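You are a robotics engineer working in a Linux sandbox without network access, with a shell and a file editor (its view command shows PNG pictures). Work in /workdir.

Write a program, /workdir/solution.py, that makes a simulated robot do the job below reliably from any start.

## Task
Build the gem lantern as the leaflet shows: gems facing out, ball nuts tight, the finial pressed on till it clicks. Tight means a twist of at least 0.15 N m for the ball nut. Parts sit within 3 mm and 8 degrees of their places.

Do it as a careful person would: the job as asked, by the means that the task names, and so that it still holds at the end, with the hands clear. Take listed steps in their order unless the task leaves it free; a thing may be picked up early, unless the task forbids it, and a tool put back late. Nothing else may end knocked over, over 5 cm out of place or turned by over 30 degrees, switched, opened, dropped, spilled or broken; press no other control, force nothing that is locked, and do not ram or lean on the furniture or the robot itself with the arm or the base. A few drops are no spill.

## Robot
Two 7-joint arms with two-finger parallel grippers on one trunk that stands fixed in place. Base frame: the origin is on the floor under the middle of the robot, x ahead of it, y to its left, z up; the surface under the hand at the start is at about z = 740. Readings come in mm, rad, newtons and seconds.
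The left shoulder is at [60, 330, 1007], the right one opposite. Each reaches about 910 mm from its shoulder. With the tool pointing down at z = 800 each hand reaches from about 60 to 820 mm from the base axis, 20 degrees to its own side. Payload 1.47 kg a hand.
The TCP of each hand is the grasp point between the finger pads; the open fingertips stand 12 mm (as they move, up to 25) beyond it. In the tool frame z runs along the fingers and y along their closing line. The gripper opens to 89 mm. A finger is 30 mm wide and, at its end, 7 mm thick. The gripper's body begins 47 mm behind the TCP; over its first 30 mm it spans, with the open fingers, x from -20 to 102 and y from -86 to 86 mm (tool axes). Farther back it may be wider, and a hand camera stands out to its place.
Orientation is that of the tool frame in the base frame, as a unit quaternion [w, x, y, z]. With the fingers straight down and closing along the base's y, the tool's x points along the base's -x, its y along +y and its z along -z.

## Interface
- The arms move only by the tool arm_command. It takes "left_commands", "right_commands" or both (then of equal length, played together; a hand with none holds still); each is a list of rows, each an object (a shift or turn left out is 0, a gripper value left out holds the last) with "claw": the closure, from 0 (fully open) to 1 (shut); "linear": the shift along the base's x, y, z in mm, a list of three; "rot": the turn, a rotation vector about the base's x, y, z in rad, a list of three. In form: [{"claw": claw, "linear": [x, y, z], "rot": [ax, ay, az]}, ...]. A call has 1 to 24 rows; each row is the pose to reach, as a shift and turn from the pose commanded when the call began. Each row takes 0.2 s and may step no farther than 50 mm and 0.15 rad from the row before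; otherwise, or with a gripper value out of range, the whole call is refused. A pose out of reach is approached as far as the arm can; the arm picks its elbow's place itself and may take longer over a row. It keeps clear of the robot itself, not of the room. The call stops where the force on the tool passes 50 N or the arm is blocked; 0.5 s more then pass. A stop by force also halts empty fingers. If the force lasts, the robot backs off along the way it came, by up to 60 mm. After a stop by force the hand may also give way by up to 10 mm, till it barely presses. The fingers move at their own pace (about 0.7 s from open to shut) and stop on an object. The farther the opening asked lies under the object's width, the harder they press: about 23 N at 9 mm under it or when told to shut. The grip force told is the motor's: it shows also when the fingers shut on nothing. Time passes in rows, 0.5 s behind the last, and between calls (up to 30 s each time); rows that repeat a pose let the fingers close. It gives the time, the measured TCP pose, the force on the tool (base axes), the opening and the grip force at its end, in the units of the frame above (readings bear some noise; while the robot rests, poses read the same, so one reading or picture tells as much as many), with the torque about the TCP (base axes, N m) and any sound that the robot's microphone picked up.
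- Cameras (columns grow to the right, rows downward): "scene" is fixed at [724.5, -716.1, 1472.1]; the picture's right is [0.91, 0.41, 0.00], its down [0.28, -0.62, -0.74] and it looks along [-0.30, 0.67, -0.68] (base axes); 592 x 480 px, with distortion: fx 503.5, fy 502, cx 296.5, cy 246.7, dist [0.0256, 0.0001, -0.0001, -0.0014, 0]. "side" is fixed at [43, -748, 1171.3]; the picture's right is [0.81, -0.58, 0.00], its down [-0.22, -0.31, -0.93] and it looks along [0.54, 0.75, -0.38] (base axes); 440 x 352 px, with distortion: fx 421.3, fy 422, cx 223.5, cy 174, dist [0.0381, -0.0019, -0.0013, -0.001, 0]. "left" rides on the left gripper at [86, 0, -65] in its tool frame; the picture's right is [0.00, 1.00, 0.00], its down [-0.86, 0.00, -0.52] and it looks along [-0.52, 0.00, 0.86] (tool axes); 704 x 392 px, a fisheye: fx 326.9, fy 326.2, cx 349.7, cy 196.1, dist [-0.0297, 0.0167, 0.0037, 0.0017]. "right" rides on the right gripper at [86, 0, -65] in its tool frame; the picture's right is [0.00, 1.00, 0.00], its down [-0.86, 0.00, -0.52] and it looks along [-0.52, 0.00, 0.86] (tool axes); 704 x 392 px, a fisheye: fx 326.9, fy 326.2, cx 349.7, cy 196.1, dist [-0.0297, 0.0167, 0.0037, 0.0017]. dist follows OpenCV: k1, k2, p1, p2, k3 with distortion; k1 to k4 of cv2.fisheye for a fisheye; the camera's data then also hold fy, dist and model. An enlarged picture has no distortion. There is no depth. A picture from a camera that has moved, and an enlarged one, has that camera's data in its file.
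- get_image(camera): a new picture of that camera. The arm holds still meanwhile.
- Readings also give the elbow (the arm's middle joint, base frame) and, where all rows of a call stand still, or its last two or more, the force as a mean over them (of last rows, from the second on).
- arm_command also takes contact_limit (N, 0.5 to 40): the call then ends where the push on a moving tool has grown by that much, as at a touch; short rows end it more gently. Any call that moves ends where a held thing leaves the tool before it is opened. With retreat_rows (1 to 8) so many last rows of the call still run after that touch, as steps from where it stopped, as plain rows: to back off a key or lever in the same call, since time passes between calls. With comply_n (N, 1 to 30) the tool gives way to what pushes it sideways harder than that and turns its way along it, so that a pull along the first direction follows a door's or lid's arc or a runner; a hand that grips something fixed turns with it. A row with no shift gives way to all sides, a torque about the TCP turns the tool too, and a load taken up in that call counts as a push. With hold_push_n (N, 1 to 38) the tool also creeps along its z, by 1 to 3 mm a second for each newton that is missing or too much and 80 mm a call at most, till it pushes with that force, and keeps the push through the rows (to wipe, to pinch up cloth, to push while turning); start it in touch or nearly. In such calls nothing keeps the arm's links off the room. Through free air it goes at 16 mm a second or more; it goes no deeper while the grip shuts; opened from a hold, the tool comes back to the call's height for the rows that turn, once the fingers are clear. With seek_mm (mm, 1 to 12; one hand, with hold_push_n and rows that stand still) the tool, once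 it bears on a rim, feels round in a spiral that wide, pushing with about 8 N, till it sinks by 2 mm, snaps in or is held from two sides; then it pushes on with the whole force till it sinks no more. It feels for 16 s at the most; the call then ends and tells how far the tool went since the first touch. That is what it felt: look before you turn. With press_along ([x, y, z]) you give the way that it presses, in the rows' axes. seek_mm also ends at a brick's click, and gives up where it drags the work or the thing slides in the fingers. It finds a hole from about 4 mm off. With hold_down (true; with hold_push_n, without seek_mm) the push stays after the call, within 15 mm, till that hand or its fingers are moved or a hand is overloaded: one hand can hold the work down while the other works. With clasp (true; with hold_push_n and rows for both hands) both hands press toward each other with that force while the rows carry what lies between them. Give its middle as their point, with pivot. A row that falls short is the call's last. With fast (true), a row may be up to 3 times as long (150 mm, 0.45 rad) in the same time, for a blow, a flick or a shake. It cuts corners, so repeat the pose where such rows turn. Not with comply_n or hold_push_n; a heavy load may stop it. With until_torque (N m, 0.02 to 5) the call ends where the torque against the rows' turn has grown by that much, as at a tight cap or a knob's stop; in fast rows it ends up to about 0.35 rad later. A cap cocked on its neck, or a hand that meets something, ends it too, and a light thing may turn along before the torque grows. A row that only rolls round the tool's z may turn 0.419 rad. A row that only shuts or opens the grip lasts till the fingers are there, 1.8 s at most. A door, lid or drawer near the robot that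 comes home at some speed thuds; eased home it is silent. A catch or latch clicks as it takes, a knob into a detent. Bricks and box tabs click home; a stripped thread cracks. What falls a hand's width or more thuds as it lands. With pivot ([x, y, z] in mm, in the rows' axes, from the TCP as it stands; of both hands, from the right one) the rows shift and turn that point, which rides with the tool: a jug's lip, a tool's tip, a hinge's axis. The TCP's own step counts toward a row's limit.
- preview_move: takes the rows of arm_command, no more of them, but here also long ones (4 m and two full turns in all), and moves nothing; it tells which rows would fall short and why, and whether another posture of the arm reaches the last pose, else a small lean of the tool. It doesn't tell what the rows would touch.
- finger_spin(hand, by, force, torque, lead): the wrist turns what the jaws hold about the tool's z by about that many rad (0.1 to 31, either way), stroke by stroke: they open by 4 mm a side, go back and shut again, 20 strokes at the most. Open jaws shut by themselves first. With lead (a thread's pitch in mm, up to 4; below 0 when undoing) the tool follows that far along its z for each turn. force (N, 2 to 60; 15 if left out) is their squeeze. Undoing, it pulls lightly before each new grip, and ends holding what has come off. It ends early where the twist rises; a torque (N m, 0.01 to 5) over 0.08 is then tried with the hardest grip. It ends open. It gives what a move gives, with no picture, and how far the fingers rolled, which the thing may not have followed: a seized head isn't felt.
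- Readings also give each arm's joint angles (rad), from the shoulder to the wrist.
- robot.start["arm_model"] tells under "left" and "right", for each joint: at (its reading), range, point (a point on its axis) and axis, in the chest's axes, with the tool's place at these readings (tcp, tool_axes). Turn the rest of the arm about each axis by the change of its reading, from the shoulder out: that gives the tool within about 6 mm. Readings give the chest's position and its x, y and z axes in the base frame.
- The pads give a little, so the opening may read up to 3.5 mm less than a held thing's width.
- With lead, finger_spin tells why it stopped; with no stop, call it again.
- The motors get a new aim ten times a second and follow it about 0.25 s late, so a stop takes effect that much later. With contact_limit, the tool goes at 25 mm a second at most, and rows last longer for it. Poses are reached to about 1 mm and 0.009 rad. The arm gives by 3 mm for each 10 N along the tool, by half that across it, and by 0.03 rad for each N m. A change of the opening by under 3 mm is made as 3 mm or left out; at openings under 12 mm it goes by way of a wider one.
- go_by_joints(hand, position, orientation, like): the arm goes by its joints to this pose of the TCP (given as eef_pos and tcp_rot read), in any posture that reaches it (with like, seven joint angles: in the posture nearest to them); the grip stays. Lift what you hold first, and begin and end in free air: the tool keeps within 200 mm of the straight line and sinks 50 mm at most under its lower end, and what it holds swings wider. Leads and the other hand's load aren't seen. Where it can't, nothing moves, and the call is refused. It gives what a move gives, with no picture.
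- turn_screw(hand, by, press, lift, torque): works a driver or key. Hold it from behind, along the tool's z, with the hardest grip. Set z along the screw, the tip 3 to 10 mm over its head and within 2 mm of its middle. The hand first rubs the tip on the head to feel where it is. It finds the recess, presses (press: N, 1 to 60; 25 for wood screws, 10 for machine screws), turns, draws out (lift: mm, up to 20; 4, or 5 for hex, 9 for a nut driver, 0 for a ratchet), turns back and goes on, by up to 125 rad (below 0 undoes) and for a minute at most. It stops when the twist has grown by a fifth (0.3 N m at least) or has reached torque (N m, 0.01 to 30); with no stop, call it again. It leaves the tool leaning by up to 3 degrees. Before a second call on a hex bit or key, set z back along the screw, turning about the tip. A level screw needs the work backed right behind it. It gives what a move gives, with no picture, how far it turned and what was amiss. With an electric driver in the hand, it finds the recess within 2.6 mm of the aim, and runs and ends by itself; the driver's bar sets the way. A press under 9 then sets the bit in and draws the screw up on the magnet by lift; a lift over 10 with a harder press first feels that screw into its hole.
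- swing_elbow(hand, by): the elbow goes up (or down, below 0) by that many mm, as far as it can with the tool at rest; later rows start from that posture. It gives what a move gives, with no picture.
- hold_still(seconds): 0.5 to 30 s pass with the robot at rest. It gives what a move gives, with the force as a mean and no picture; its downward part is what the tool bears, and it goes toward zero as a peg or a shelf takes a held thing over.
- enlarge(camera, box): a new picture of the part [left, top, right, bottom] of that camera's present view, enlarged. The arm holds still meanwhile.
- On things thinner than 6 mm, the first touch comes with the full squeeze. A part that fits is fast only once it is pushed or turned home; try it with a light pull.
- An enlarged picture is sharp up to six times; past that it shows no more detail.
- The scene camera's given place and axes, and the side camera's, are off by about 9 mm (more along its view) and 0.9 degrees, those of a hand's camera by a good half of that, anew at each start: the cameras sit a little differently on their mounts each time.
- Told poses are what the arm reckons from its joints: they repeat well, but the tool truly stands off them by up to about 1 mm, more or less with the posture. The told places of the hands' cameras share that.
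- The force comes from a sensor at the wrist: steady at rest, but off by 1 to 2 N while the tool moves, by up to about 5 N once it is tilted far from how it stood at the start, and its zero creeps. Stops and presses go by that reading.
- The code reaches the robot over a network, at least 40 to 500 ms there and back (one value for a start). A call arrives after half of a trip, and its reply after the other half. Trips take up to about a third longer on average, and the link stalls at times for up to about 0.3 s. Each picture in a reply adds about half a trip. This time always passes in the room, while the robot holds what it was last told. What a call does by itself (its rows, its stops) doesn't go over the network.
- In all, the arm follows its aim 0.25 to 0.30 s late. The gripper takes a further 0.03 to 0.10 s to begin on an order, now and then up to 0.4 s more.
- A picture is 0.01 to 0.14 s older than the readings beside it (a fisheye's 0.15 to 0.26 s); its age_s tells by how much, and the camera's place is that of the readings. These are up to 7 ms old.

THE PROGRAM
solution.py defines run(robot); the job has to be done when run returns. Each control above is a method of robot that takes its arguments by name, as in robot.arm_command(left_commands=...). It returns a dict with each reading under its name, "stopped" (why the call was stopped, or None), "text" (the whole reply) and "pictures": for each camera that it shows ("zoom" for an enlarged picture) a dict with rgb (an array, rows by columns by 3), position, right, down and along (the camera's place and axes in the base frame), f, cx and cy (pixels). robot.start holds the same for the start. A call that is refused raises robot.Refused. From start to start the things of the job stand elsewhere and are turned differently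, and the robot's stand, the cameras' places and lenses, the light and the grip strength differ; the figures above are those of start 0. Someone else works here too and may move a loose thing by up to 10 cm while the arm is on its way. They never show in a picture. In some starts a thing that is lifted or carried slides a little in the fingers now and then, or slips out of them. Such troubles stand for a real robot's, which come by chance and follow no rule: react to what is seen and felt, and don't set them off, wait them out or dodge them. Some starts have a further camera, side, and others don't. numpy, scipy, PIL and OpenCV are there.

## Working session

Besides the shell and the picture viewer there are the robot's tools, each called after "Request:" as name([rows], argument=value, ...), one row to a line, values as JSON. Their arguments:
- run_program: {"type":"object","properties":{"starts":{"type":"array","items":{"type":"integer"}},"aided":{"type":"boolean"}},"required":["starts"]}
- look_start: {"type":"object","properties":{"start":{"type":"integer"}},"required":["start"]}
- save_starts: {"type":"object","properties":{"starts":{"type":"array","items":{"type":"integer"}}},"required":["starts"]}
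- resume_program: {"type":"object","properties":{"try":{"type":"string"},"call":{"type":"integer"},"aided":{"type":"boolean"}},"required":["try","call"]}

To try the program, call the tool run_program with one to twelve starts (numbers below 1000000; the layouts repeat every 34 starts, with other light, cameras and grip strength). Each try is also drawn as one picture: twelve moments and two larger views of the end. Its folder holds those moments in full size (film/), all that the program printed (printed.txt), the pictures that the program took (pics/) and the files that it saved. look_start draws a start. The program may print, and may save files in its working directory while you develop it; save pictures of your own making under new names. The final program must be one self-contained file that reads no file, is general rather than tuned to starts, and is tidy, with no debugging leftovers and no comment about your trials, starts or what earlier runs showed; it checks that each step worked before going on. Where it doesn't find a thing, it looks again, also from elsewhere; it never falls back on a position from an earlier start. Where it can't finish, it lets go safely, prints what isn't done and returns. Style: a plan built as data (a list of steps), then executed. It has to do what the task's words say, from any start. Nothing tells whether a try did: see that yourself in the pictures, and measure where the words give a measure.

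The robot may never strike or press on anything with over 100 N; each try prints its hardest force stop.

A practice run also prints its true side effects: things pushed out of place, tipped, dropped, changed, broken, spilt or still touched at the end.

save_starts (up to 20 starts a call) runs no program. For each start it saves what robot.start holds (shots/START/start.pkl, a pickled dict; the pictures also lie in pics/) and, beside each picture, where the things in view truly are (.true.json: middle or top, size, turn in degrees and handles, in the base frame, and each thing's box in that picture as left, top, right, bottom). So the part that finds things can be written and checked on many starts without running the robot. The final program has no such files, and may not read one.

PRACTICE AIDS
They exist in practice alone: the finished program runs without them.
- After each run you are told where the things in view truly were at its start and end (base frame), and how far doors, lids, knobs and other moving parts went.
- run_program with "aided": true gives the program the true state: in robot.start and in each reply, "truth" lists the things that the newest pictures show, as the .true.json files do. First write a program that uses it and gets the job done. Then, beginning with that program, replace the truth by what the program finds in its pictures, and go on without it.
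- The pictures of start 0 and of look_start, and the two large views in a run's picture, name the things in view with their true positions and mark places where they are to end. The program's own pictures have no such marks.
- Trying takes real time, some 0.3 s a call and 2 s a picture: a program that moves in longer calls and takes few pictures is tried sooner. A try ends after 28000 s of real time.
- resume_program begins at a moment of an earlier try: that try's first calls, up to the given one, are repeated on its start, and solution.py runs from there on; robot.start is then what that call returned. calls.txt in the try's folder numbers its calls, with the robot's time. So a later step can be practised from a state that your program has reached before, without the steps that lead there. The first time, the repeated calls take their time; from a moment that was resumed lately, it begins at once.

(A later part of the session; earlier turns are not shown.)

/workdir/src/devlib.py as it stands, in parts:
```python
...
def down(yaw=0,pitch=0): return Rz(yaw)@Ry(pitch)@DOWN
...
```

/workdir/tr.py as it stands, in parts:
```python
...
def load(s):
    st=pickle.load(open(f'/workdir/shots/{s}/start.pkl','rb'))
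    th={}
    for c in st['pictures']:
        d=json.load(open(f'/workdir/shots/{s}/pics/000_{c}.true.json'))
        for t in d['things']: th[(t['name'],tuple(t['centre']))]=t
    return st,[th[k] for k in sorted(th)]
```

View /workdir/tmp/a.jpg

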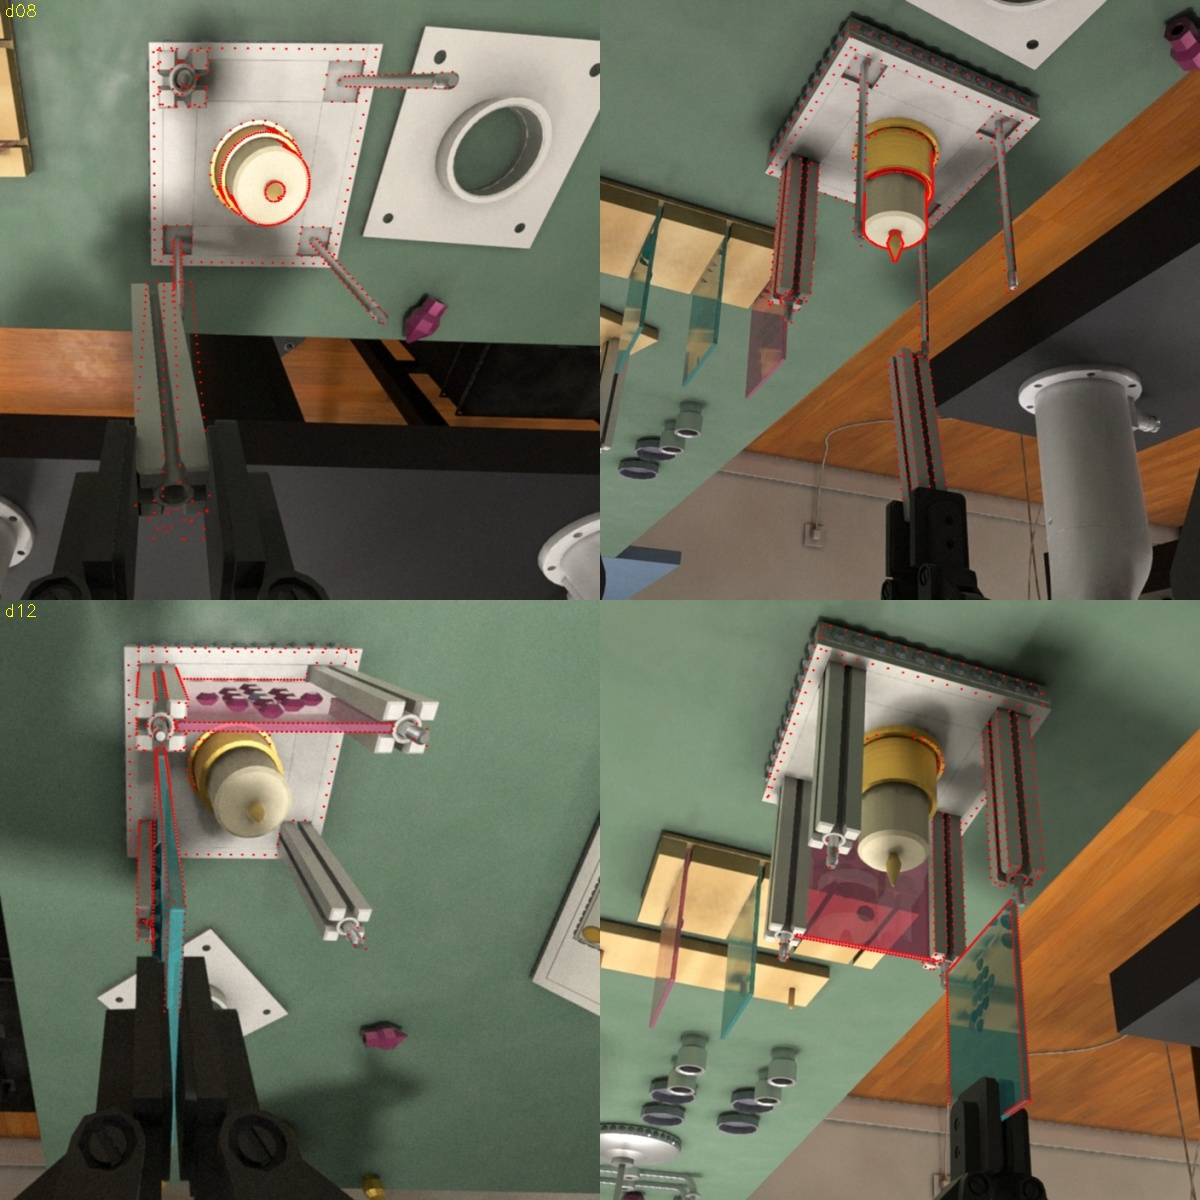

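```bash
cd /workdir
python - <<'E'
import glob,json,numpy as np
from tr import load
for s in range(34):
    st,tr=load(s)
    print(s,[round(t['turn']) if 'turn' in t else t for t in tr if 'pane' in t['name']],end=' ') if isinstance(tr,list) else print(type(tr),list(tr)[:3])
    if not isinstance(tr,list): break
E
cat tr.py; sed -n 1,60p dbg.py
```

```text
0 [{'name': 'gem pane', 'centre': [446.0, 285.0, 793.0], 'size': [77.0, 6.0, 95.0], 'yaw': -88.0, 'tilt': 2, 'foot_top_z': [746.0, 841.0], 'box': [109, 133, 126, 170]}, {'name': 'gem pane', 'centre': [494.0, 287.0, 793.0], 'size': [77.0, 6.0, 95.0], 'yaw': -88.0, 'tilt': 2, 'foot_top_z': [746.0, 841.0], 'box': [125, 130, 142, 166]}, {'name': 'gem pane', 'centre': [542.0, 288.0, 793.0], 'size': [77.0, 6.0, 95.0], 'yaw': -88.0, 'tilt': 2, 'foot_top_z': [746.0, 841.0], 'box': [140, 127, 156, 162]}, {'name': 'gem pane', 'centre': [590.0, 290.0, 793.0], 'size': [77.0, 6.0, 95.0], 'yaw': -88.0, 'tilt': 2, 'foot_top_z': [746.0, 841.0], 'box': [155, 125, 172, 159]}] 1 [{'name': 'gem pane', 'centre': [559.0, 309.0, 793.0], 'size': [77.0, 6.0, 95.0], 'yaw': -90.0, 'tilt': 2, 'foot_top_z': [746.0, 841.0], 'box': [200, 164, 210, 196]}, {'name': 'gem pane', 'centre': [607.0, 309.0, 793.0], 'size': [77.0, 6.0, 95.0], 'yaw': -90.0, 'tilt': 2, 'foot_top_z': [746.0, 841.0], 'box': [215, 163, 224, 194]}, {'name': 'gem pane', 'centre': [655.0, 309.0, 793.0], 'size': [77.0, 6.0, 95.0], 'yaw': -90.0, 'tilt': 2, 'foot_top_z': [746.0, 841.0], 'box': [228, 163, 239, 193]}, {'name': 'gem pane', 'centre': [703.0, 309.0, 793.0], 'size': [77.0, 6.0, 95.0], 'yaw': -90.0, 'tilt': 2, 'foot_top_z': [746.0, 841.0], 'box': [242, 162, 253, 192]}] 2 [{'name': 'gem pane', 'centre': [561.0, 239.0, 793.0], 'size': [77.0, 6.0, 95.0], 'yaw': -102.0, 'tilt':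 2, 'foot_top_z': [746.0, 841.0], 'box': [177, 131, 186, 172]}, {'name': 'gem pane', 'centre': [608.0, 229.0, 793.0], 'size': [77.0, 6.0, 95.0], 'yaw': -102.0, 'tilt': 2, 'foot_top_z': [746.0, 841.0], 'box': [194, 130, 203, 166]}, {'name': 'gem pane', 'centre': [655.0, 219.0, 793.0], 'size': [77.0, 6.0, 95.0], 'yaw': -102.0, 'tilt': 2, 'foot_top_z': [746.0, 841.0], 'box': [210, 129, 220, 164]}, {'name': 'gem pane', 'centre': [702.0, 209.0, 793.0], 'size': [77.0, 6.0, 95.0], 'yaw': -102.0, 'tilt': 2, 'foot_top_z': [746.0, 841.0], 'box': [226, 127, 237, 167]}] 3 [{'name': 'gem pane', 'centre': [557.0, 246.0, 793.0], 'size': [77.0, 6.0, 95.0], 'yaw': -92.0, 'tilt': 2, 'foot_top_z': [746.0, 841.0], 'box': [172, 208, 195, 250]}, {'name': 'gem pane', 'centre': [605.0, 245.0, 793.0], 'size': [77.0, 6.0, 95.0], 'yaw': -92.0, 'tilt': 2, 'foot_top_z': [746.0, 841.0], 'box': [154, 206, 178, 249]}, {'name': 'gem pane', 'centre': [653.0, 243.0, 793.0], 'size': [77.0, 6.0, 95.0], 'yaw': -92.0, 'tilt': 2, 'foot_top_z': [746.0, 841.0], 'box': [138, 203, 162, 246]}, {'name': 'gem pane', 'centre': [701.0, 242.0, 793.0], 'size': [77.0, 6.0, 95.0], 'yaw': -92.0, 'tilt': 2, 'foot_top_z': [746.0, 841.0], 'box': [121, 200, 145, 239]}] 4 [{'name': 'gem pane', 'centre': [459.0, 282.0, 793.0], 'size': [77.0, 6.0, 95.0], 'yaw': -92.0, 'tilt': 2, 'foot_top_z': [746.0, 841.0], 'box': [112, 179, 126, 212]}, {'name': 'gem pane', 'centre': [507.0, 281.0, 793.0], 'size': [77.0, 6.0, 95.0], 'yaw': -92.0, 'tilt': 2, 'foot_top_z': [746.0, 841.0], 'box': [127, 176, 141, 209]}, {'name': 'gem pane', 'centre': [554.0, 279.0, 793.0], 'size': [77.0, 6.0, 95.0], 'yaw': -92.0, 'tilt': 2, 'foot_top_z': [746.0, 841.0], 'box': [141, 175, 157, 207]}, {'name': 'gem pane', 'centre': [602.0, 277.0, 793.0], 'size': [77.0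, 6.0, 95.0], 'yaw': -92.0, 'tilt': 2, 'foot_top_z': [746.0, 841.0], 'box': [156, 173, 171, 204]}] 5 [{'name': 'gem pane', 'centre': [427.0, 267.0, 793.0], 'size': [77.0, 6.0, 95.0], 'yaw': -88.0, 'tilt': 2, 'foot_top_z': [746.0, 841.0], 'box': [202, 197, 214, 248]}, {'name': 'gem pane', 'centre': [475.0, 268.0, 793.0], 'size': [77.0, 6.0, 95.0], 'yaw': -88.0, 'tilt': 2, 'foot_top_z': [746.0, 841.0], 'box': [182, 194, 195, 241]}, {'name': 'gem pane', 'centre': [523.0, 270.0, 793.0], 'size': [77.0, 6.0, 95.0], 'yaw': -88.0, 'tilt': 2, 'foot_top_z': [746.0, 841.0], 'box': [162, 192, 176, 241]}, {'name': 'gem pane', 'centre': [571.0, 271.0, 793.0], 'size': [77.0, 6.0, 95.0], 'yaw': -88.0, 'tilt': 2, 'foot_top_z': [746.0, 841.0], 'box': [143, 190, 158, 232]}] 6 [{'name': 'gem pane', 'centre': [534.0, 257.0, 793.0], 'size': [77.0, 6.0, 95.0], 'yaw': -77.0, 'tilt': 2, 'foot_top_z': [746.0, 841.0], 'box': [140, 141, 156, 177]}, {'name': 'gem pane', 'centre': [581.0, 267.0, 793.0], 'size': [77.0, 6.0, 95.0], 'yaw': -77.0, 'tilt': 2, 'foot_top_z': [746.0, 841.0], 'box': [156, 138, 173, 174]}, {'name': 'gem pane', 'centre': [628.0, 278.0, 793.0], 'size': [77.0, 6.0, 95.0], 'yaw': -77.0, 'tilt': 2, 'foot_top_z': [746.0, 841.0], 'box': [172, 135, 189, 170]}, {'name': 'gem pane', 'centre': [675.0, 289.0, 793.0], 'size': [77.0, 6.0, 95.0], 'yaw': -77.0, 'tilt': 2, 'foot_top_z': [746.0, 841.0], 'box': [187, 132, 203, 166]}] 7 [{'name': 'gem pane', 'centre': [318.0, 262.0, 793.0], 'size': [77.0, 6.0, 95.0], 'yaw': -97.0, 'tilt': 2, 'foot_top_z': [746.0, 841.0], 'box': [150, 162, 156, 198]}, {'name': 'gem pane', 'centre': [365.0, 255.0, 793.0], 'size': [77.0, 6.0, 95.0], 'yaw': -97.0, 'tilt': 2, 'foot_top_z': [746.0, 841.0], 'box': [166, 161, 171, 196]}, {'name': 'gem pane', 'centre': [413.0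, 249.0, 793.0], 'size': [77.0, 6.0, 95.0], 'yaw': -97.0, 'tilt': 2, 'foot_top_z': [746.0, 841.0], 'box': [180, 160, 187, 195]}, {'name': 'gem pane', 'centre': [460.0, 243.0, 793.0], 'size': [77.0, 6.0, 95.0], 'yaw': -97.0, 'tilt': 2, 'foot_top_z': [746.0, 841.0], 'box': [195, 159, 202, 194]}] 8 [{'name': 'gem pane', 'centre': [392.0, 338.0, 793.0], 'size': [77.0, 6.0, 95.0], 'yaw': -97.0, 'tilt': 2, 'foot_top_z': [746.0, 841.0], 'box': [199, 227, 229, 297]}, {'name': 'gem pane', 'centre': [440.0, 332.0, 793.0], 'size': [77.0, 6.0, 95.0], 'yaw': -97.0, 'tilt': 2, 'foot_top_z': [746.0, 841.0], 'box': [173, 220, 204, 283]}, {'name': 'gem pane', 'centre': [488.0, 327.0, 793.0], 'size': [77.0, 6.0, 95.0], 'yaw': -97.0, 'tilt': 2, 'foot_top_z': [746.0, 841.0], 'box': [148, 212, 180, 277]}, {'name': 'gem pane', 'centre': [535.0, 321.0, 793.0], 'size': [77.0, 6.0, 95.0], 'yaw': -97.0, 'tilt': 2, 'foot_top_z': [746.0, 841.0], 'box': [125, 206, 158, 264]}] 9 [{'name': 'gem pane', 'centre': [538.0, 283.0, 793.0], 'size': [77.0, 6.0, 95.0], 'yaw': -91.0, 'tilt': 2, 'foot_top_z': [746.0, 841.0], 'box': [180, 150, 192, 185]}, {'name': 'gem pane', 'centre': [586.0, 282.0, 793.0], 'size': [77.0, 6.0, 95.0], 'yaw': -91.0, 'tilt': 2, 'foot_top_z': [746.0, 841.0], 'box': [194, 148, 206, 179]}, {'name': 'gem pane', 'centre': [634.0, 281.0, 793.0], 'size': [77.0, 6.0, 95.0], 'yaw': -91.0, 'tilt': 2, 'foot_top_z': [746.0, 841.0], 'box': [208, 147, 219, 176]}, {'name': 'gem pane', 'centre': [682.0, 279.0, 793.0], 'size': [77.0, 6.0, 95.0], 'yaw': -91.0, 'tilt': 2, 'foot_top_z': [746.0, 841.0], 'box': [222, 145, 233, 176]}] 10 [{'name': 'gem pane', 'centre': [457.0, 238.0, 793.0], 'size': [77.0, 6.0, 95.0], 'yaw': -102.0, 'tilt': 2, 'foot_top_z': [746.0, 841.0], 'box': [147, 133, 156, 179]}, {'name':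 'gem pane', 'centre': [504.0, 228.0, 793.0], 'size': [77.0, 6.0, 95.0], 'yaw': -102.0, 'tilt': 2, 'foot_top_z': [746.0, 841.0], 'box': [165, 130, 176, 176]}, {'name': 'gem pane', 'centre': [551.0, 218.0, 793.0], 'size': [77.0, 6.0, 95.0], 'yaw': -102.0, 'tilt': 2, 'foot_top_z': [746.0, 841.0], 'box': [184, 129, 195, 174]}, {'name': 'gem pane', 'centre': [598.0, 207.0, 793.0], 'size': [77.0, 6.0, 95.0], 'yaw': -102.0, 'tilt': 2, 'foot_top_z': [746.0, 841.0], 'box': [203, 127, 211, 165]}] 11 [{'name': 'gem pane', 'centre': [553.0, 263.0, 793.0], 'size': [77.0, 6.0, 95.0], 'yaw': -99.0, 'tilt': 2, 'foot_top_z': [746.0, 841.0], 'box': [136, 214, 176, 265]}, {'name': 'gem pane', 'centre': [600.0, 255.0, 793.0], 'size': [77.0, 6.0, 95.0], 'yaw': -99.0, 'tilt': 2, 'foot_top_z': [746.0, 841.0], 'box': [123, 205, 161, 256]}, {'name': 'gem pane', 'centre': [647.0, 247.0, 793.0], 'size': [77.0, 6.0, 95.0], 'yaw': -99.0, 'tilt': 2, 'foot_top_z': [746.0, 841.0], 'box': [110, 195, 148, 244]}, {'name': 'gem pane', 'centre': [695.0, 240.0, 793.0], 'size': [77.0, 6.0, 95.0], 'yaw': -99.0, 'tilt': 2, 'foot_top_z': [746.0, 841.0], 'box': [99, 187, 136, 234]}] 12 [{'name': 'gem pane', 'centre': [517.0, 298.0, 793.0], 'size': [77.0, 6.0, 95.0], 'yaw': -89.0, 'tilt': 2, 'foot_top_z': [746.0, 841.0], 'box': [176, 189, 198, 248]}, {'name': 'gem pane', 'centre': [565.0, 299.0, 793.0], 'size': [77.0, 6.0, 95.0], 'yaw': -89.0, 'tilt': 2, 'foot_top_z': [746.0, 841.0], 'box': [152, 185, 176, 242]}, {'name': 'gem pane', 'centre': [613.0, 300.0, 793.0], 'size': [77.0, 6.0, 95.0], 'yaw': -89.0, 'tilt': 2, 'foot_top_z': [746.0, 841.0], 'box': [130, 180, 155, 230]}, {'name': 'gem pane', 'centre': [661.0, 300.0, 793.0], 'size': [77.0, 6.0, 95.0], 'yaw': -89.0, 'tilt': 2, 'foot_top_z': [746.0, 841.0], 'box':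 [109, 176, 135, 229]}] 13 [{'name': 'gem pane', 'centre': [406.0, 242.0, 793.0], 'size': [77.0, 6.0, 95.0], 'yaw': -106.0, 'tilt': 2, 'foot_top_z': [746.0, 841.0], 'box': [216, 203, 229, 235]}, {'name': 'gem pane', 'centre': [452.0, 228.0, 793.0], 'size': [77.0, 6.0, 95.0], 'yaw': -106.0, 'tilt': 2, 'foot_top_z': [746.0, 841.0], 'box': [202, 200, 216, 234]}, {'name': 'gem pane', 'centre': [498.0, 215.0, 793.0], 'size': [77.0, 6.0, 95.0], 'yaw': -106.0, 'tilt': 2, 'foot_top_z': [746.0, 841.0], 'box': [189, 197, 203, 229]}, {'name': 'gem pane', 'centre': [544.0, 201.0, 793.0], 'size': [77.0, 6.0, 95.0], 'yaw': -106.0, 'tilt': 2, 'foot_top_z': [746.0, 841.0], 'box': [176, 194, 190, 222]}] 14 [{'name': 'gem pane', 'centre': [449.0, 346.0, 793.0], 'size': [77.0, 6.0, 95.0], 'yaw': -93.0, 'tilt': 2, 'foot_top_z': [746.0, 841.0], 'box': [137, 143, 144, 184]}, {'name': 'gem pane', 'centre': [497.0, 343.0, 793.0], 'size': [77.0, 6.0, 95.0], 'yaw': -93.0, 'tilt': 2, 'foot_top_z': [746.0, 841.0], 'box': [155, 142, 162, 184]}, {'name': 'gem pane', 'centre': [545.0, 341.0, 793.0], 'size': [77.0, 6.0, 95.0], 'yaw': -93.0, 'tilt': 2, 'foot_top_z': [746.0, 841.0], 'box': [173, 142, 180, 182]}, {'name': 'gem pane', 'centre': [593.0, 339.0, 793.0], 'size': [77.0, 6.0, 95.0], 'yaw': -93.0, 'tilt': 2, 'foot_top_z': [746.0, 841.0], 'box': [190, 141, 198, 180]}] 15 [{'name': 'gem pane', 'centre': [550.0, 330.0, 793.0], 'size': [77.0, 6.0, 95.0], 'yaw': -83.0, 'tilt': 2, 'foot_top_z': [746.0, 841.0], 'box': [176, 211, 187, 277]}, {'name': 'gem pane', 'centre': [597.0, 336.0, 793.0], 'size': [77.0, 6.0, 95.0], 'yaw': -83.0, 'tilt': 2, 'foot_top_z': [746.0, 841.0], 'box': [148, 209, 162, 275]}, {'name': 'gem pane', 'centre': [645.0, 341.0, 793.0], 'size': [77.0, 6.0, 95.0], 'yaw': -83.0, 'tilt':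 2, 'foot_top_z': [746.0, 841.0], 'box': [121, 208, 137, 274]}, {'name': 'gem pane', 'centre': [693.0, 347.0, 793.0], 'size': [77.0, 6.0, 95.0], 'yaw': -83.0, 'tilt': 2, 'foot_top_z': [746.0, 841.0], 'box': [94, 207, 112, 253]}] 16 [{'name': 'gem pane', 'centre': [468.0, 308.0, 793.0], 'size': [77.0, 6.0, 95.0], 'yaw': -88.0, 'tilt': 2, 'foot_top_z': [746.0, 841.0], 'box': [167, 145, 179, 183]}, {'name': 'gem pane', 'centre': [515.0, 310.0, 793.0], 'size': [77.0, 6.0, 95.0], 'yaw': -88.0, 'tilt': 2, 'foot_top_z': [746.0, 841.0], 'box': [181, 143, 193, 174]}, {'name': 'gem pane', 'centre': [563.0, 311.0, 793.0], 'size': [77.0, 6.0, 95.0], 'yaw': -88.0, 'tilt': 2, 'foot_top_z': [746.0, 841.0], 'box': [196, 141, 208, 175]}, {'name': 'gem pane', 'centre': [611.0, 313.0, 793.0], 'size': [77.0, 6.0, 95.0], 'yaw': -88.0, 'tilt': 2, 'foot_top_z': [746.0, 841.0], 'box': [210, 148, 222, 173]}] 17 [{'name': 'gem pane', 'centre': [407.0, 339.0, 793.0], 'size': [77.0, 6.0, 95.0], 'yaw': -115.0, 'tilt': 2, 'foot_top_z': [746.0, 841.0], 'box': [183, 232, 224, 284]}, {'name': 'gem pane', 'centre': [450.0, 319.0, 793.0], 'size': [77.0, 6.0, 95.0], 'yaw': -115.0, 'tilt': 2, 'foot_top_z': [746.0, 841.0], 'box': [171, 218, 211, 268]}, {'name': 'gem pane', 'centre': [494.0, 298.0, 793.0], 'size': [77.0, 6.0, 95.0], 'yaw': -115.0, 'tilt': 2, 'foot_top_z': [746.0, 841.0], 'box': [160, 206, 198, 254]}, {'name': 'gem pane', 'centre': [537.0, 278.0, 793.0], 'size': [77.0, 6.0, 95.0], 'yaw': -115.0, 'tilt': 2, 'foot_top_z': [746.0, 841.0], 'box': [151, 196, 188, 241]}] 18 [{'name': 'gem pane', 'centre': [532.0, 326.0, 793.0], 'size': [77.0, 6.0, 95.0], 'yaw': -102.0, 'tilt': 2, 'foot_top_z': [746.0, 841.0], 'box': [169, 159, 177, 200]}, {'name': 'gem pane', 'centre': [579.0, 316.0, 793.0], 'size':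 [77.0, 6.0, 95.0], 'yaw': -102.0, 'tilt': 2, 'foot_top_z': [746.0, 841.0], 'box': [186, 158, 195, 198]}, {'name': 'gem pane', 'centre': [626.0, 307.0, 793.0], 'size': [77.0, 6.0, 95.0], 'yaw': -102.0, 'tilt': 2, 'foot_top_z': [746.0, 841.0], 'box': [203, 157, 213, 197]}, {'name': 'gem pane', 'centre': [673.0, 297.0, 793.0], 'size': [77.0, 6.0, 95.0], 'yaw': -102.0, 'tilt': 2, 'foot_top_z': [746.0, 841.0], 'box': [220, 156, 230, 192]}] 19 [{'name': 'gem pane', 'centre': [493.0, 310.0, 793.0], 'size': [77.0, 6.0, 95.0], 'yaw': -84.0, 'tilt': 2, 'foot_top_z': [746.0, 841.0], 'box': [158, 207, 197, 270]}, {'name': 'gem pane', 'centre': [541.0, 316.0, 793.0], 'size': [77.0, 6.0, 95.0], 'yaw': -84.0, 'tilt': 2, 'foot_top_z': [746.0, 841.0], 'box': [139, 201, 176, 261]}, {'name': 'gem pane', 'centre': [589.0, 321.0, 793.0], 'size': [77.0, 6.0, 95.0], 'yaw': -84.0, 'tilt': 2, 'foot_top_z': [746.0, 841.0], 'box': [120, 194, 158, 251]}, {'name': 'gem pane', 'centre': [637.0, 326.0, 793.0], 'size': [77.0, 6.0, 95.0], 'yaw': -84.0, 'tilt': 2, 'foot_top_z': [746.0, 841.0], 'box': [103, 189, 141, 244]}] 20 [{'name': 'gem pane', 'centre': [405.0, 194.0, 793.0], 'size': [77.0, 6.0, 95.0], 'yaw': -61.0, 'tilt': 2, 'foot_top_z': [746.0, 841.0], 'box': [262, 213, 271, 279]}, {'name': 'gem pane', 'centre': [447.0, 217.0, 793.0], 'size': [77.0, 6.0, 95.0], 'yaw': -61.0, 'tilt': 2, 'foot_top_z': [746.0, 841.0], 'box': [237, 213, 243, 279]}, {'name': 'gem pane', 'centre': [489.0, 240.0, 793.0], 'size': [77.0, 6.0, 95.0], 'yaw': -61.0, 'tilt': 2, 'foot_top_z': [746.0, 841.0], 'box': [212, 213, 216, 280]}, {'name': 'gem pane', 'centre': [531.0, 262.0, 793.0], 'size': [77.0, 6.0, 95.0], 'yaw': -61.0, 'tilt': 2, 'foot_top_z': [746.0, 841.0], 'box': [185, 214, 191, 280]}] 21 [{'name': 'gem pane',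 'centre': [543.0, 291.0, 793.0], 'size': [77.0, 6.0, 95.0], 'yaw': -70.0, 'tilt': 2, 'foot_top_z': [746.0, 841.0], 'box': [166, 163, 186, 193]}, {'name': 'gem pane', 'centre': [588.0, 308.0, 793.0], 'size': [77.0, 6.0, 95.0], 'yaw': -70.0, 'tilt': 2, 'foot_top_z': [746.0, 841.0], 'box': [177, 158, 197, 188]}, {'name': 'gem pane', 'centre': [633.0, 324.0, 793.0], 'size': [77.0, 6.0, 95.0], 'yaw': -70.0, 'tilt': 2, 'foot_top_z': [746.0, 841.0], 'box': [188, 155, 206, 184]}, {'name': 'gem pane', 'centre': [678.0, 340.0, 793.0], 'size': [77.0, 6.0, 95.0], 'yaw': -70.0, 'tilt': 2, 'foot_top_z': [746.0, 841.0], 'box': [198, 152, 216, 180]}] 22 [{'name': 'gem pane', 'centre': [688.0, 153.0, 793.0], 'size': [77.0, 6.0, 95.0], 'yaw': -83.0, 'tilt': 2, 'foot_top_z': [746.0, 841.0], 'box': [137, 188, 165, 248]}, {'name': 'gem pane', 'centre': [736.0, 159.0, 793.0], 'size': [77.0, 6.0, 95.0], 'yaw': -83.0, 'tilt': 2, 'foot_top_z': [746.0, 841.0], 'box': [113, 184, 142, 243]}, {'name': 'gem pane', 'centre': [784.0, 165.0, 793.0], 'size': [77.0, 6.0, 95.0], 'yaw': -83.0, 'tilt': 2, 'foot_top_z': [746.0, 841.0], 'box': [90, 180, 121, 234]}, {'name': 'gem pane', 'centre': [831.0, 172.0, 793.0], 'size': [77.0, 6.0, 95.0], 'yaw': -83.0, 'tilt': 2, 'foot_top_z': [746.0, 841.0], 'box': [69, 176, 100, 223]}] 23 [{'name': 'gem pane', 'centre': [523.0, 190.0, 793.0], 'size': [77.0, 6.0, 95.0], 'yaw': -109.0, 'tilt': 2, 'foot_top_z': [746.0, 841.0], 'box': [181, 220, 211, 262]}, {'name': 'gem pane', 'centre': [569.0, 174.0, 793.0], 'size': [77.0, 6.0, 95.0], 'yaw': -109.0, 'tilt': 2, 'foot_top_z': [746.0, 841.0], 'box': [170, 214, 200, 254]}, {'name': 'gem pane', 'centre': [614.0, 159.0, 793.0], 'size': [77.0, 6.0, 95.0], 'yaw': -109.0, 'tilt': 2, 'foot_top_z': [746.0, 841.0], 'box': [160, 208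, 189, 247]}, {'name': 'gem pane', 'centre': [660.0, 144.0, 793.0], 'size': [77.0, 6.0, 95.0], 'yaw': -109.0, 'tilt': 2, 'foot_top_z': [746.0, 841.0], 'box': [151, 203, 179, 240]}] 24 [{'name': 'gem pane', 'centre': [486.0, 181.0, 793.0], 'size': [77.0, 6.0, 95.0], 'yaw': -88.0, 'tilt': 2, 'foot_top_z': [746.0, 841.0], 'box': [203, 229, 230, 301]}, {'name': 'gem pane', 'centre': [534.0, 183.0, 793.0], 'size': [77.0, 6.0, 95.0], 'yaw': -88.0, 'tilt': 2, 'foot_top_z': [746.0, 841.0], 'box': [176, 224, 203, 291]}, {'name': 'gem pane', 'centre': [582.0, 184.0, 793.0], 'size': [77.0, 6.0, 95.0], 'yaw': -88.0, 'tilt': 2, 'foot_top_z': [746.0, 841.0], 'box': [149, 218, 178, 284]}, {'name': 'gem pane', 'centre': [630.0, 186.0, 793.0], 'size': [77.0, 6.0, 95.0], 'yaw': -88.0, 'tilt': 2, 'foot_top_z': [746.0, 841.0], 'box': [124, 214, 155, 277]}] 25 [{'name': 'gem pane', 'centre': [556.0, 342.0, 793.0], 'size': [77.0, 6.0, 95.0], 'yaw': -120.0, 'tilt': 2, 'foot_top_z': [746.0, 841.0], 'box': [212, 229, 242, 287]}, {'name': 'gem pane', 'centre': [598.0, 318.0, 793.0], 'size': [77.0, 6.0, 95.0], 'yaw': -120.0, 'tilt': 2, 'foot_top_z': [746.0, 841.0], 'box': [192, 220, 222, 269]}, {'name': 'gem pane', 'centre': [639.0, 294.0, 793.0], 'size': [77.0, 6.0, 95.0], 'yaw': -120.0, 'tilt': 2, 'foot_top_z': [746.0, 841.0], 'box': [174, 212, 203, 265]}, {'name': 'gem pane', 'centre': [681.0, 271.0, 793.0], 'size': [77.0, 6.0, 95.0], 'yaw': -120.0, 'tilt': 2, 'foot_top_z': [746.0, 841.0], 'box': [156, 204, 185, 256]}] 26 [{'name': 'gem pane', 'centre': [515.0, 146.0, 793.0], 'size': [77.0, 6.0, 95.0], 'yaw': -86.0, 'tilt': 2, 'foot_top_z': [746.0, 841.0], 'box': [144, 159, 161, 194]}, {'name': 'gem pane', 'centre': [563.0, 149.0, 793.0], 'size': [77.0, 6.0, 95.0], 'yaw': -86.0, 'tilt': 2, 'foot_top_z':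 [746.0, 841.0], 'box': [161, 157, 176, 191]}, {'name': 'gem pane', 'centre': [611.0, 153.0, 793.0], 'size': [77.0, 6.0, 95.0], 'yaw': -86.0, 'tilt': 2, 'foot_top_z': [746.0, 841.0], 'box': [175, 155, 190, 189]}, {'name': 'gem pane', 'centre': [659.0, 156.0, 793.0], 'size': [77.0, 6.0, 95.0], 'yaw': -86.0, 'tilt': 2, 'foot_top_z': [746.0, 841.0], 'box': [190, 154, 206, 186]}] 27 [{'name': 'gem pane', 'centre': [607.0, 268.0, 793.0], 'size': [77.0, 6.0, 95.0], 'yaw': -96.0, 'tilt': 2, 'foot_top_z': [746.0, 841.0], 'box': [174, 209, 193, 256]}, {'name': 'gem pane', 'centre': [654.0, 264.0, 793.0], 'size': [77.0, 6.0, 95.0], 'yaw': -96.0, 'tilt': 2, 'foot_top_z': [746.0, 841.0], 'box': [155, 207, 175, 252]}, {'name': 'gem pane', 'centre': [702.0, 259.0, 793.0], 'size': [77.0, 6.0, 95.0], 'yaw': -96.0, 'tilt': 2, 'foot_top_z': [746.0, 841.0], 'box': [136, 204, 157, 249]}, {'name': 'gem pane', 'centre': [750.0, 254.0, 793.0], 'size': [77.0, 6.0, 95.0], 'yaw': -96.0, 'tilt': 2, 'foot_top_z': [746.0, 841.0], 'box': [119, 202, 141, 245]}] 28 [{'name': 'gem pane', 'centre': [545.0, 294.0, 793.0], 'size': [77.0, 6.0, 95.0], 'yaw': -89.0, 'tilt': 2, 'foot_top_z': [746.0, 841.0], 'box': [208, 144, 219, 187]}, {'name': 'gem pane', 'centre': [593.0, 295.0, 793.0], 'size': [77.0, 6.0, 95.0], 'yaw': -89.0, 'tilt': 2, 'foot_top_z': [746.0, 841.0], 'box': [226, 143, 236, 181]}, {'name': 'gem pane', 'centre': [641.0, 295.0, 793.0], 'size': [77.0, 6.0, 95.0], 'yaw': -89.0, 'tilt': 2, 'foot_top_z': [746.0, 841.0], 'box': [243, 142, 254, 180]}, {'name': 'gem pane', 'centre': [689.0, 296.0, 793.0], 'size': [77.0, 6.0, 95.0], 'yaw': -89.0, 'tilt': 2, 'foot_top_z': [746.0, 841.0], 'box': [260, 141, 272, 182]}] 29 [{'name': 'gem pane', 'centre': [568.0, 323.0, 793.0], 'size': [77.0, 6.0, 95.0], 'yaw':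 -102.0, 'tilt': 2, 'foot_top_z': [746.0, 841.0], 'box': [176, 144, 181, 181]}, {'name': 'gem pane', 'centre': [615.0, 313.0, 793.0], 'size': [77.0, 6.0, 95.0], 'yaw': -102.0, 'tilt': 2, 'foot_top_z': [746.0, 841.0], 'box': [192, 143, 197, 180]}, {'name': 'gem pane', 'centre': [663.0, 304.0, 793.0], 'size': [77.0, 6.0, 95.0], 'yaw': -102.0, 'tilt': 2, 'foot_top_z': [746.0, 841.0], 'box': [206, 142, 212, 179]}, {'name': 'gem pane', 'centre': [710.0, 294.0, 793.0], 'size': [77.0, 6.0, 95.0], 'yaw': -102.0, 'tilt': 2, 'foot_top_z': [746.0, 841.0], 'box': [222, 141, 227, 172]}] 30 [{'name': 'gem pane', 'centre': [607.0, 332.0, 793.0], 'size': [77.0, 6.0, 95.0], 'yaw': -90.0, 'tilt': 2, 'foot_top_z': [746.0, 841.0], 'box': [156, 134, 171, 176]}, {'name': 'gem pane', 'centre': [655.0, 332.0, 793.0], 'size': [77.0, 6.0, 95.0], 'yaw': -90.0, 'tilt': 2, 'foot_top_z': [746.0, 841.0], 'box': [173, 131, 189, 172]}, {'name': 'gem pane', 'centre': [703.0, 332.0, 793.0], 'size': [77.0, 6.0, 95.0], 'yaw': -90.0, 'tilt': 2, 'foot_top_z': [746.0, 841.0], 'box': [191, 129, 207, 171]}, {'name': 'gem pane', 'centre': [751.0, 332.0, 793.0], 'size': [77.0, 6.0, 95.0], 'yaw': -90.0, 'tilt': 2, 'foot_top_z': [746.0, 841.0], 'box': [207, 126, 223, 164]}] 31 [{'name': 'gem pane', 'centre': [587.0, 188.0, 793.0], 'size': [77.0, 6.0, 95.0], 'yaw': -79.0, 'tilt': 2, 'foot_top_z': [746.0, 841.0], 'box': [148, 156, 171, 190]}, {'name': 'gem pane', 'centre': [634.0, 197.0, 793.0], 'size': [77.0, 6.0, 95.0], 'yaw': -79.0, 'tilt': 2, 'foot_top_z': [746.0, 841.0], 'box': [161, 153, 183, 185]}, {'name': 'gem pane', 'centre': [681.0, 206.0, 793.0], 'size': [77.0, 6.0, 95.0], 'yaw': -79.0, 'tilt': 2, 'foot_top_z': [746.0, 841.0], 'box': [173, 150, 194, 181]}, {'name': 'gem pane', 'centre': [728.0, 216.0, 793.0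], 'size': [77.0, 6.0, 95.0], 'yaw': -79.0, 'tilt': 2, 'foot_top_z': [746.0, 841.0], 'box': [183, 147, 205, 178]}] 32 [{'name': 'gem pane', 'centre': [507.0, 227.0, 793.0], 'size': [77.0, 6.0, 95.0], 'yaw': -101.0, 'tilt': 2, 'foot_top_z': [746.0, 841.0], 'box': [245, 210, 263, 259]}, {'name': 'gem pane', 'centre': [554.0, 219.0, 793.0], 'size': [77.0, 6.0, 95.0], 'yaw': -101.0, 'tilt': 2, 'foot_top_z': [746.0, 841.0], 'box': [226, 207, 245, 247]}, {'name': 'gem pane', 'centre': [601.0, 210.0, 793.0], 'size': [77.0, 6.0, 95.0], 'yaw': -101.0, 'tilt': 2, 'foot_top_z': [746.0, 841.0], 'box': [207, 203, 226, 247]}, {'name': 'gem pane', 'centre': [648.0, 201.0, 793.0], 'size': [77.0, 6.0, 95.0], 'yaw': -101.0, 'tilt': 2, 'foot_top_z': [746.0, 841.0], 'box': [188, 200, 208, 244]}] 33 [{'name': 'gem pane', 'centre': [530.0, 240.0, 793.0], 'size': [77.0, 6.0, 95.0], 'yaw': -96.0, 'tilt': 2, 'foot_top_z': [746.0, 841.0], 'box': [174, 118, 180, 159]}, {'name': 'gem pane', 'centre': [578.0, 235.0, 793.0], 'size': [77.0, 6.0, 95.0], 'yaw': -96.0, 'tilt': 2, 'foot_top_z': [746.0, 841.0], 'box': [190, 117, 196, 158]}, {'name': 'gem pane', 'centre': [626.0, 230.0, 793.0], 'size': [77.0, 6.0, 95.0], 'yaw': -96.0, 'tilt': 2, 'foot_top_z': [746.0, 841.0], 'box': [207, 117, 213, 156]}, {'name': 'gem pane', 'centre': [673.0, 226.0, 793.0], 'size': [77.0, 6.0, 95.0], 'yaw': -96.0, 'tilt': 2, 'foot_top_z': [746.0, 841.0], 'box': [223, 116, 229, 155]}] import json,pickle,numpy as np
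def load(s):
    st=pickle.load(open(f'/workdir/shots/{s}/start.pkl','rb'))
    th={}
    for c in st['pictures']:
        d=json.load(open(f'/workdir/shots/{s}/pics/000_{c}.true.json'))
        for t in d['things']: th[(t['name'],tuple(t['centre']))]=t
    return st,[th[k] for k in sorted(th)]
import cv2,numpy as np
def overlay(sights,x,name=None):
    ims={}
    for s in sights:
        im=ims.setdefault(id(s.view),s.view.rgb[...,::-1].copy())
        for p in s.sample(x)[1]:
            cv2.circle(im,(int(round(p[0]*16)),int(round(p[1]*16))),12,(0,0,255),-1,cv2.LINE_AA,4)
    ims=list(ims.values())
    if name: sheet(ims,name)
    return ims
def sheet(ims,name,cols=3,cell=660):
    out=[]
    for m in ims:
        s=cell/max(m.shape[:2]); r=cv2.resize(m,None,fx=s,fy=s,interpolation=cv2.INTER_AREA if s<1 else cv2.INTER_CUBIC)
        if r.ndim==2: r=cv2.cvtColor(r,cv2.COLOR_GRAY2BGR)
        c=np.zeros((cell,cell,3),np.uint8); c[:r.shape[0],:r.shape[1]]=r[:cell,:cell]; out.append(c)
    cols=min(cols,len(out))
    while len(out)%cols: out.append(np.zeros_like(out[0]))
    cv2.imwrite(name,np.vstack([np.hstack(out[i:i+cols]) for i in range(0,len(out),cols)]))
def ortho(v,frame,half,res=None,grid=10,n=660):
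    g=np.linspace(-half,half,n); X,Y=np.meshgrid(g,-g)
    P=np.stack([X,Y,0*X],-1)@frame[:3,:3].T+frame[:3,3]
    u=v.project(P).astype(np.float32)
    im=cv2.remap(v.rgb[...,::-1].copy(),u[...,0],u[...,1],cv2.INTER_CUBIC)
    if grid:
        o=im.copy()
        for k in range(-int(half//grid),int(half//grid)+1):
            p=int(round((k*grid+half)/(2*half)*(n-1)))
            cv2.line(o,(p,0),(p,n),(255,255,0) if k else (0,0,255),1); cv2.line(o,(0,p),(n,p),(255,255,0) if k else (0,0,255),1)
        im=cv2.addWeighted(im,0.7,o,0.3,0)
    return im
```

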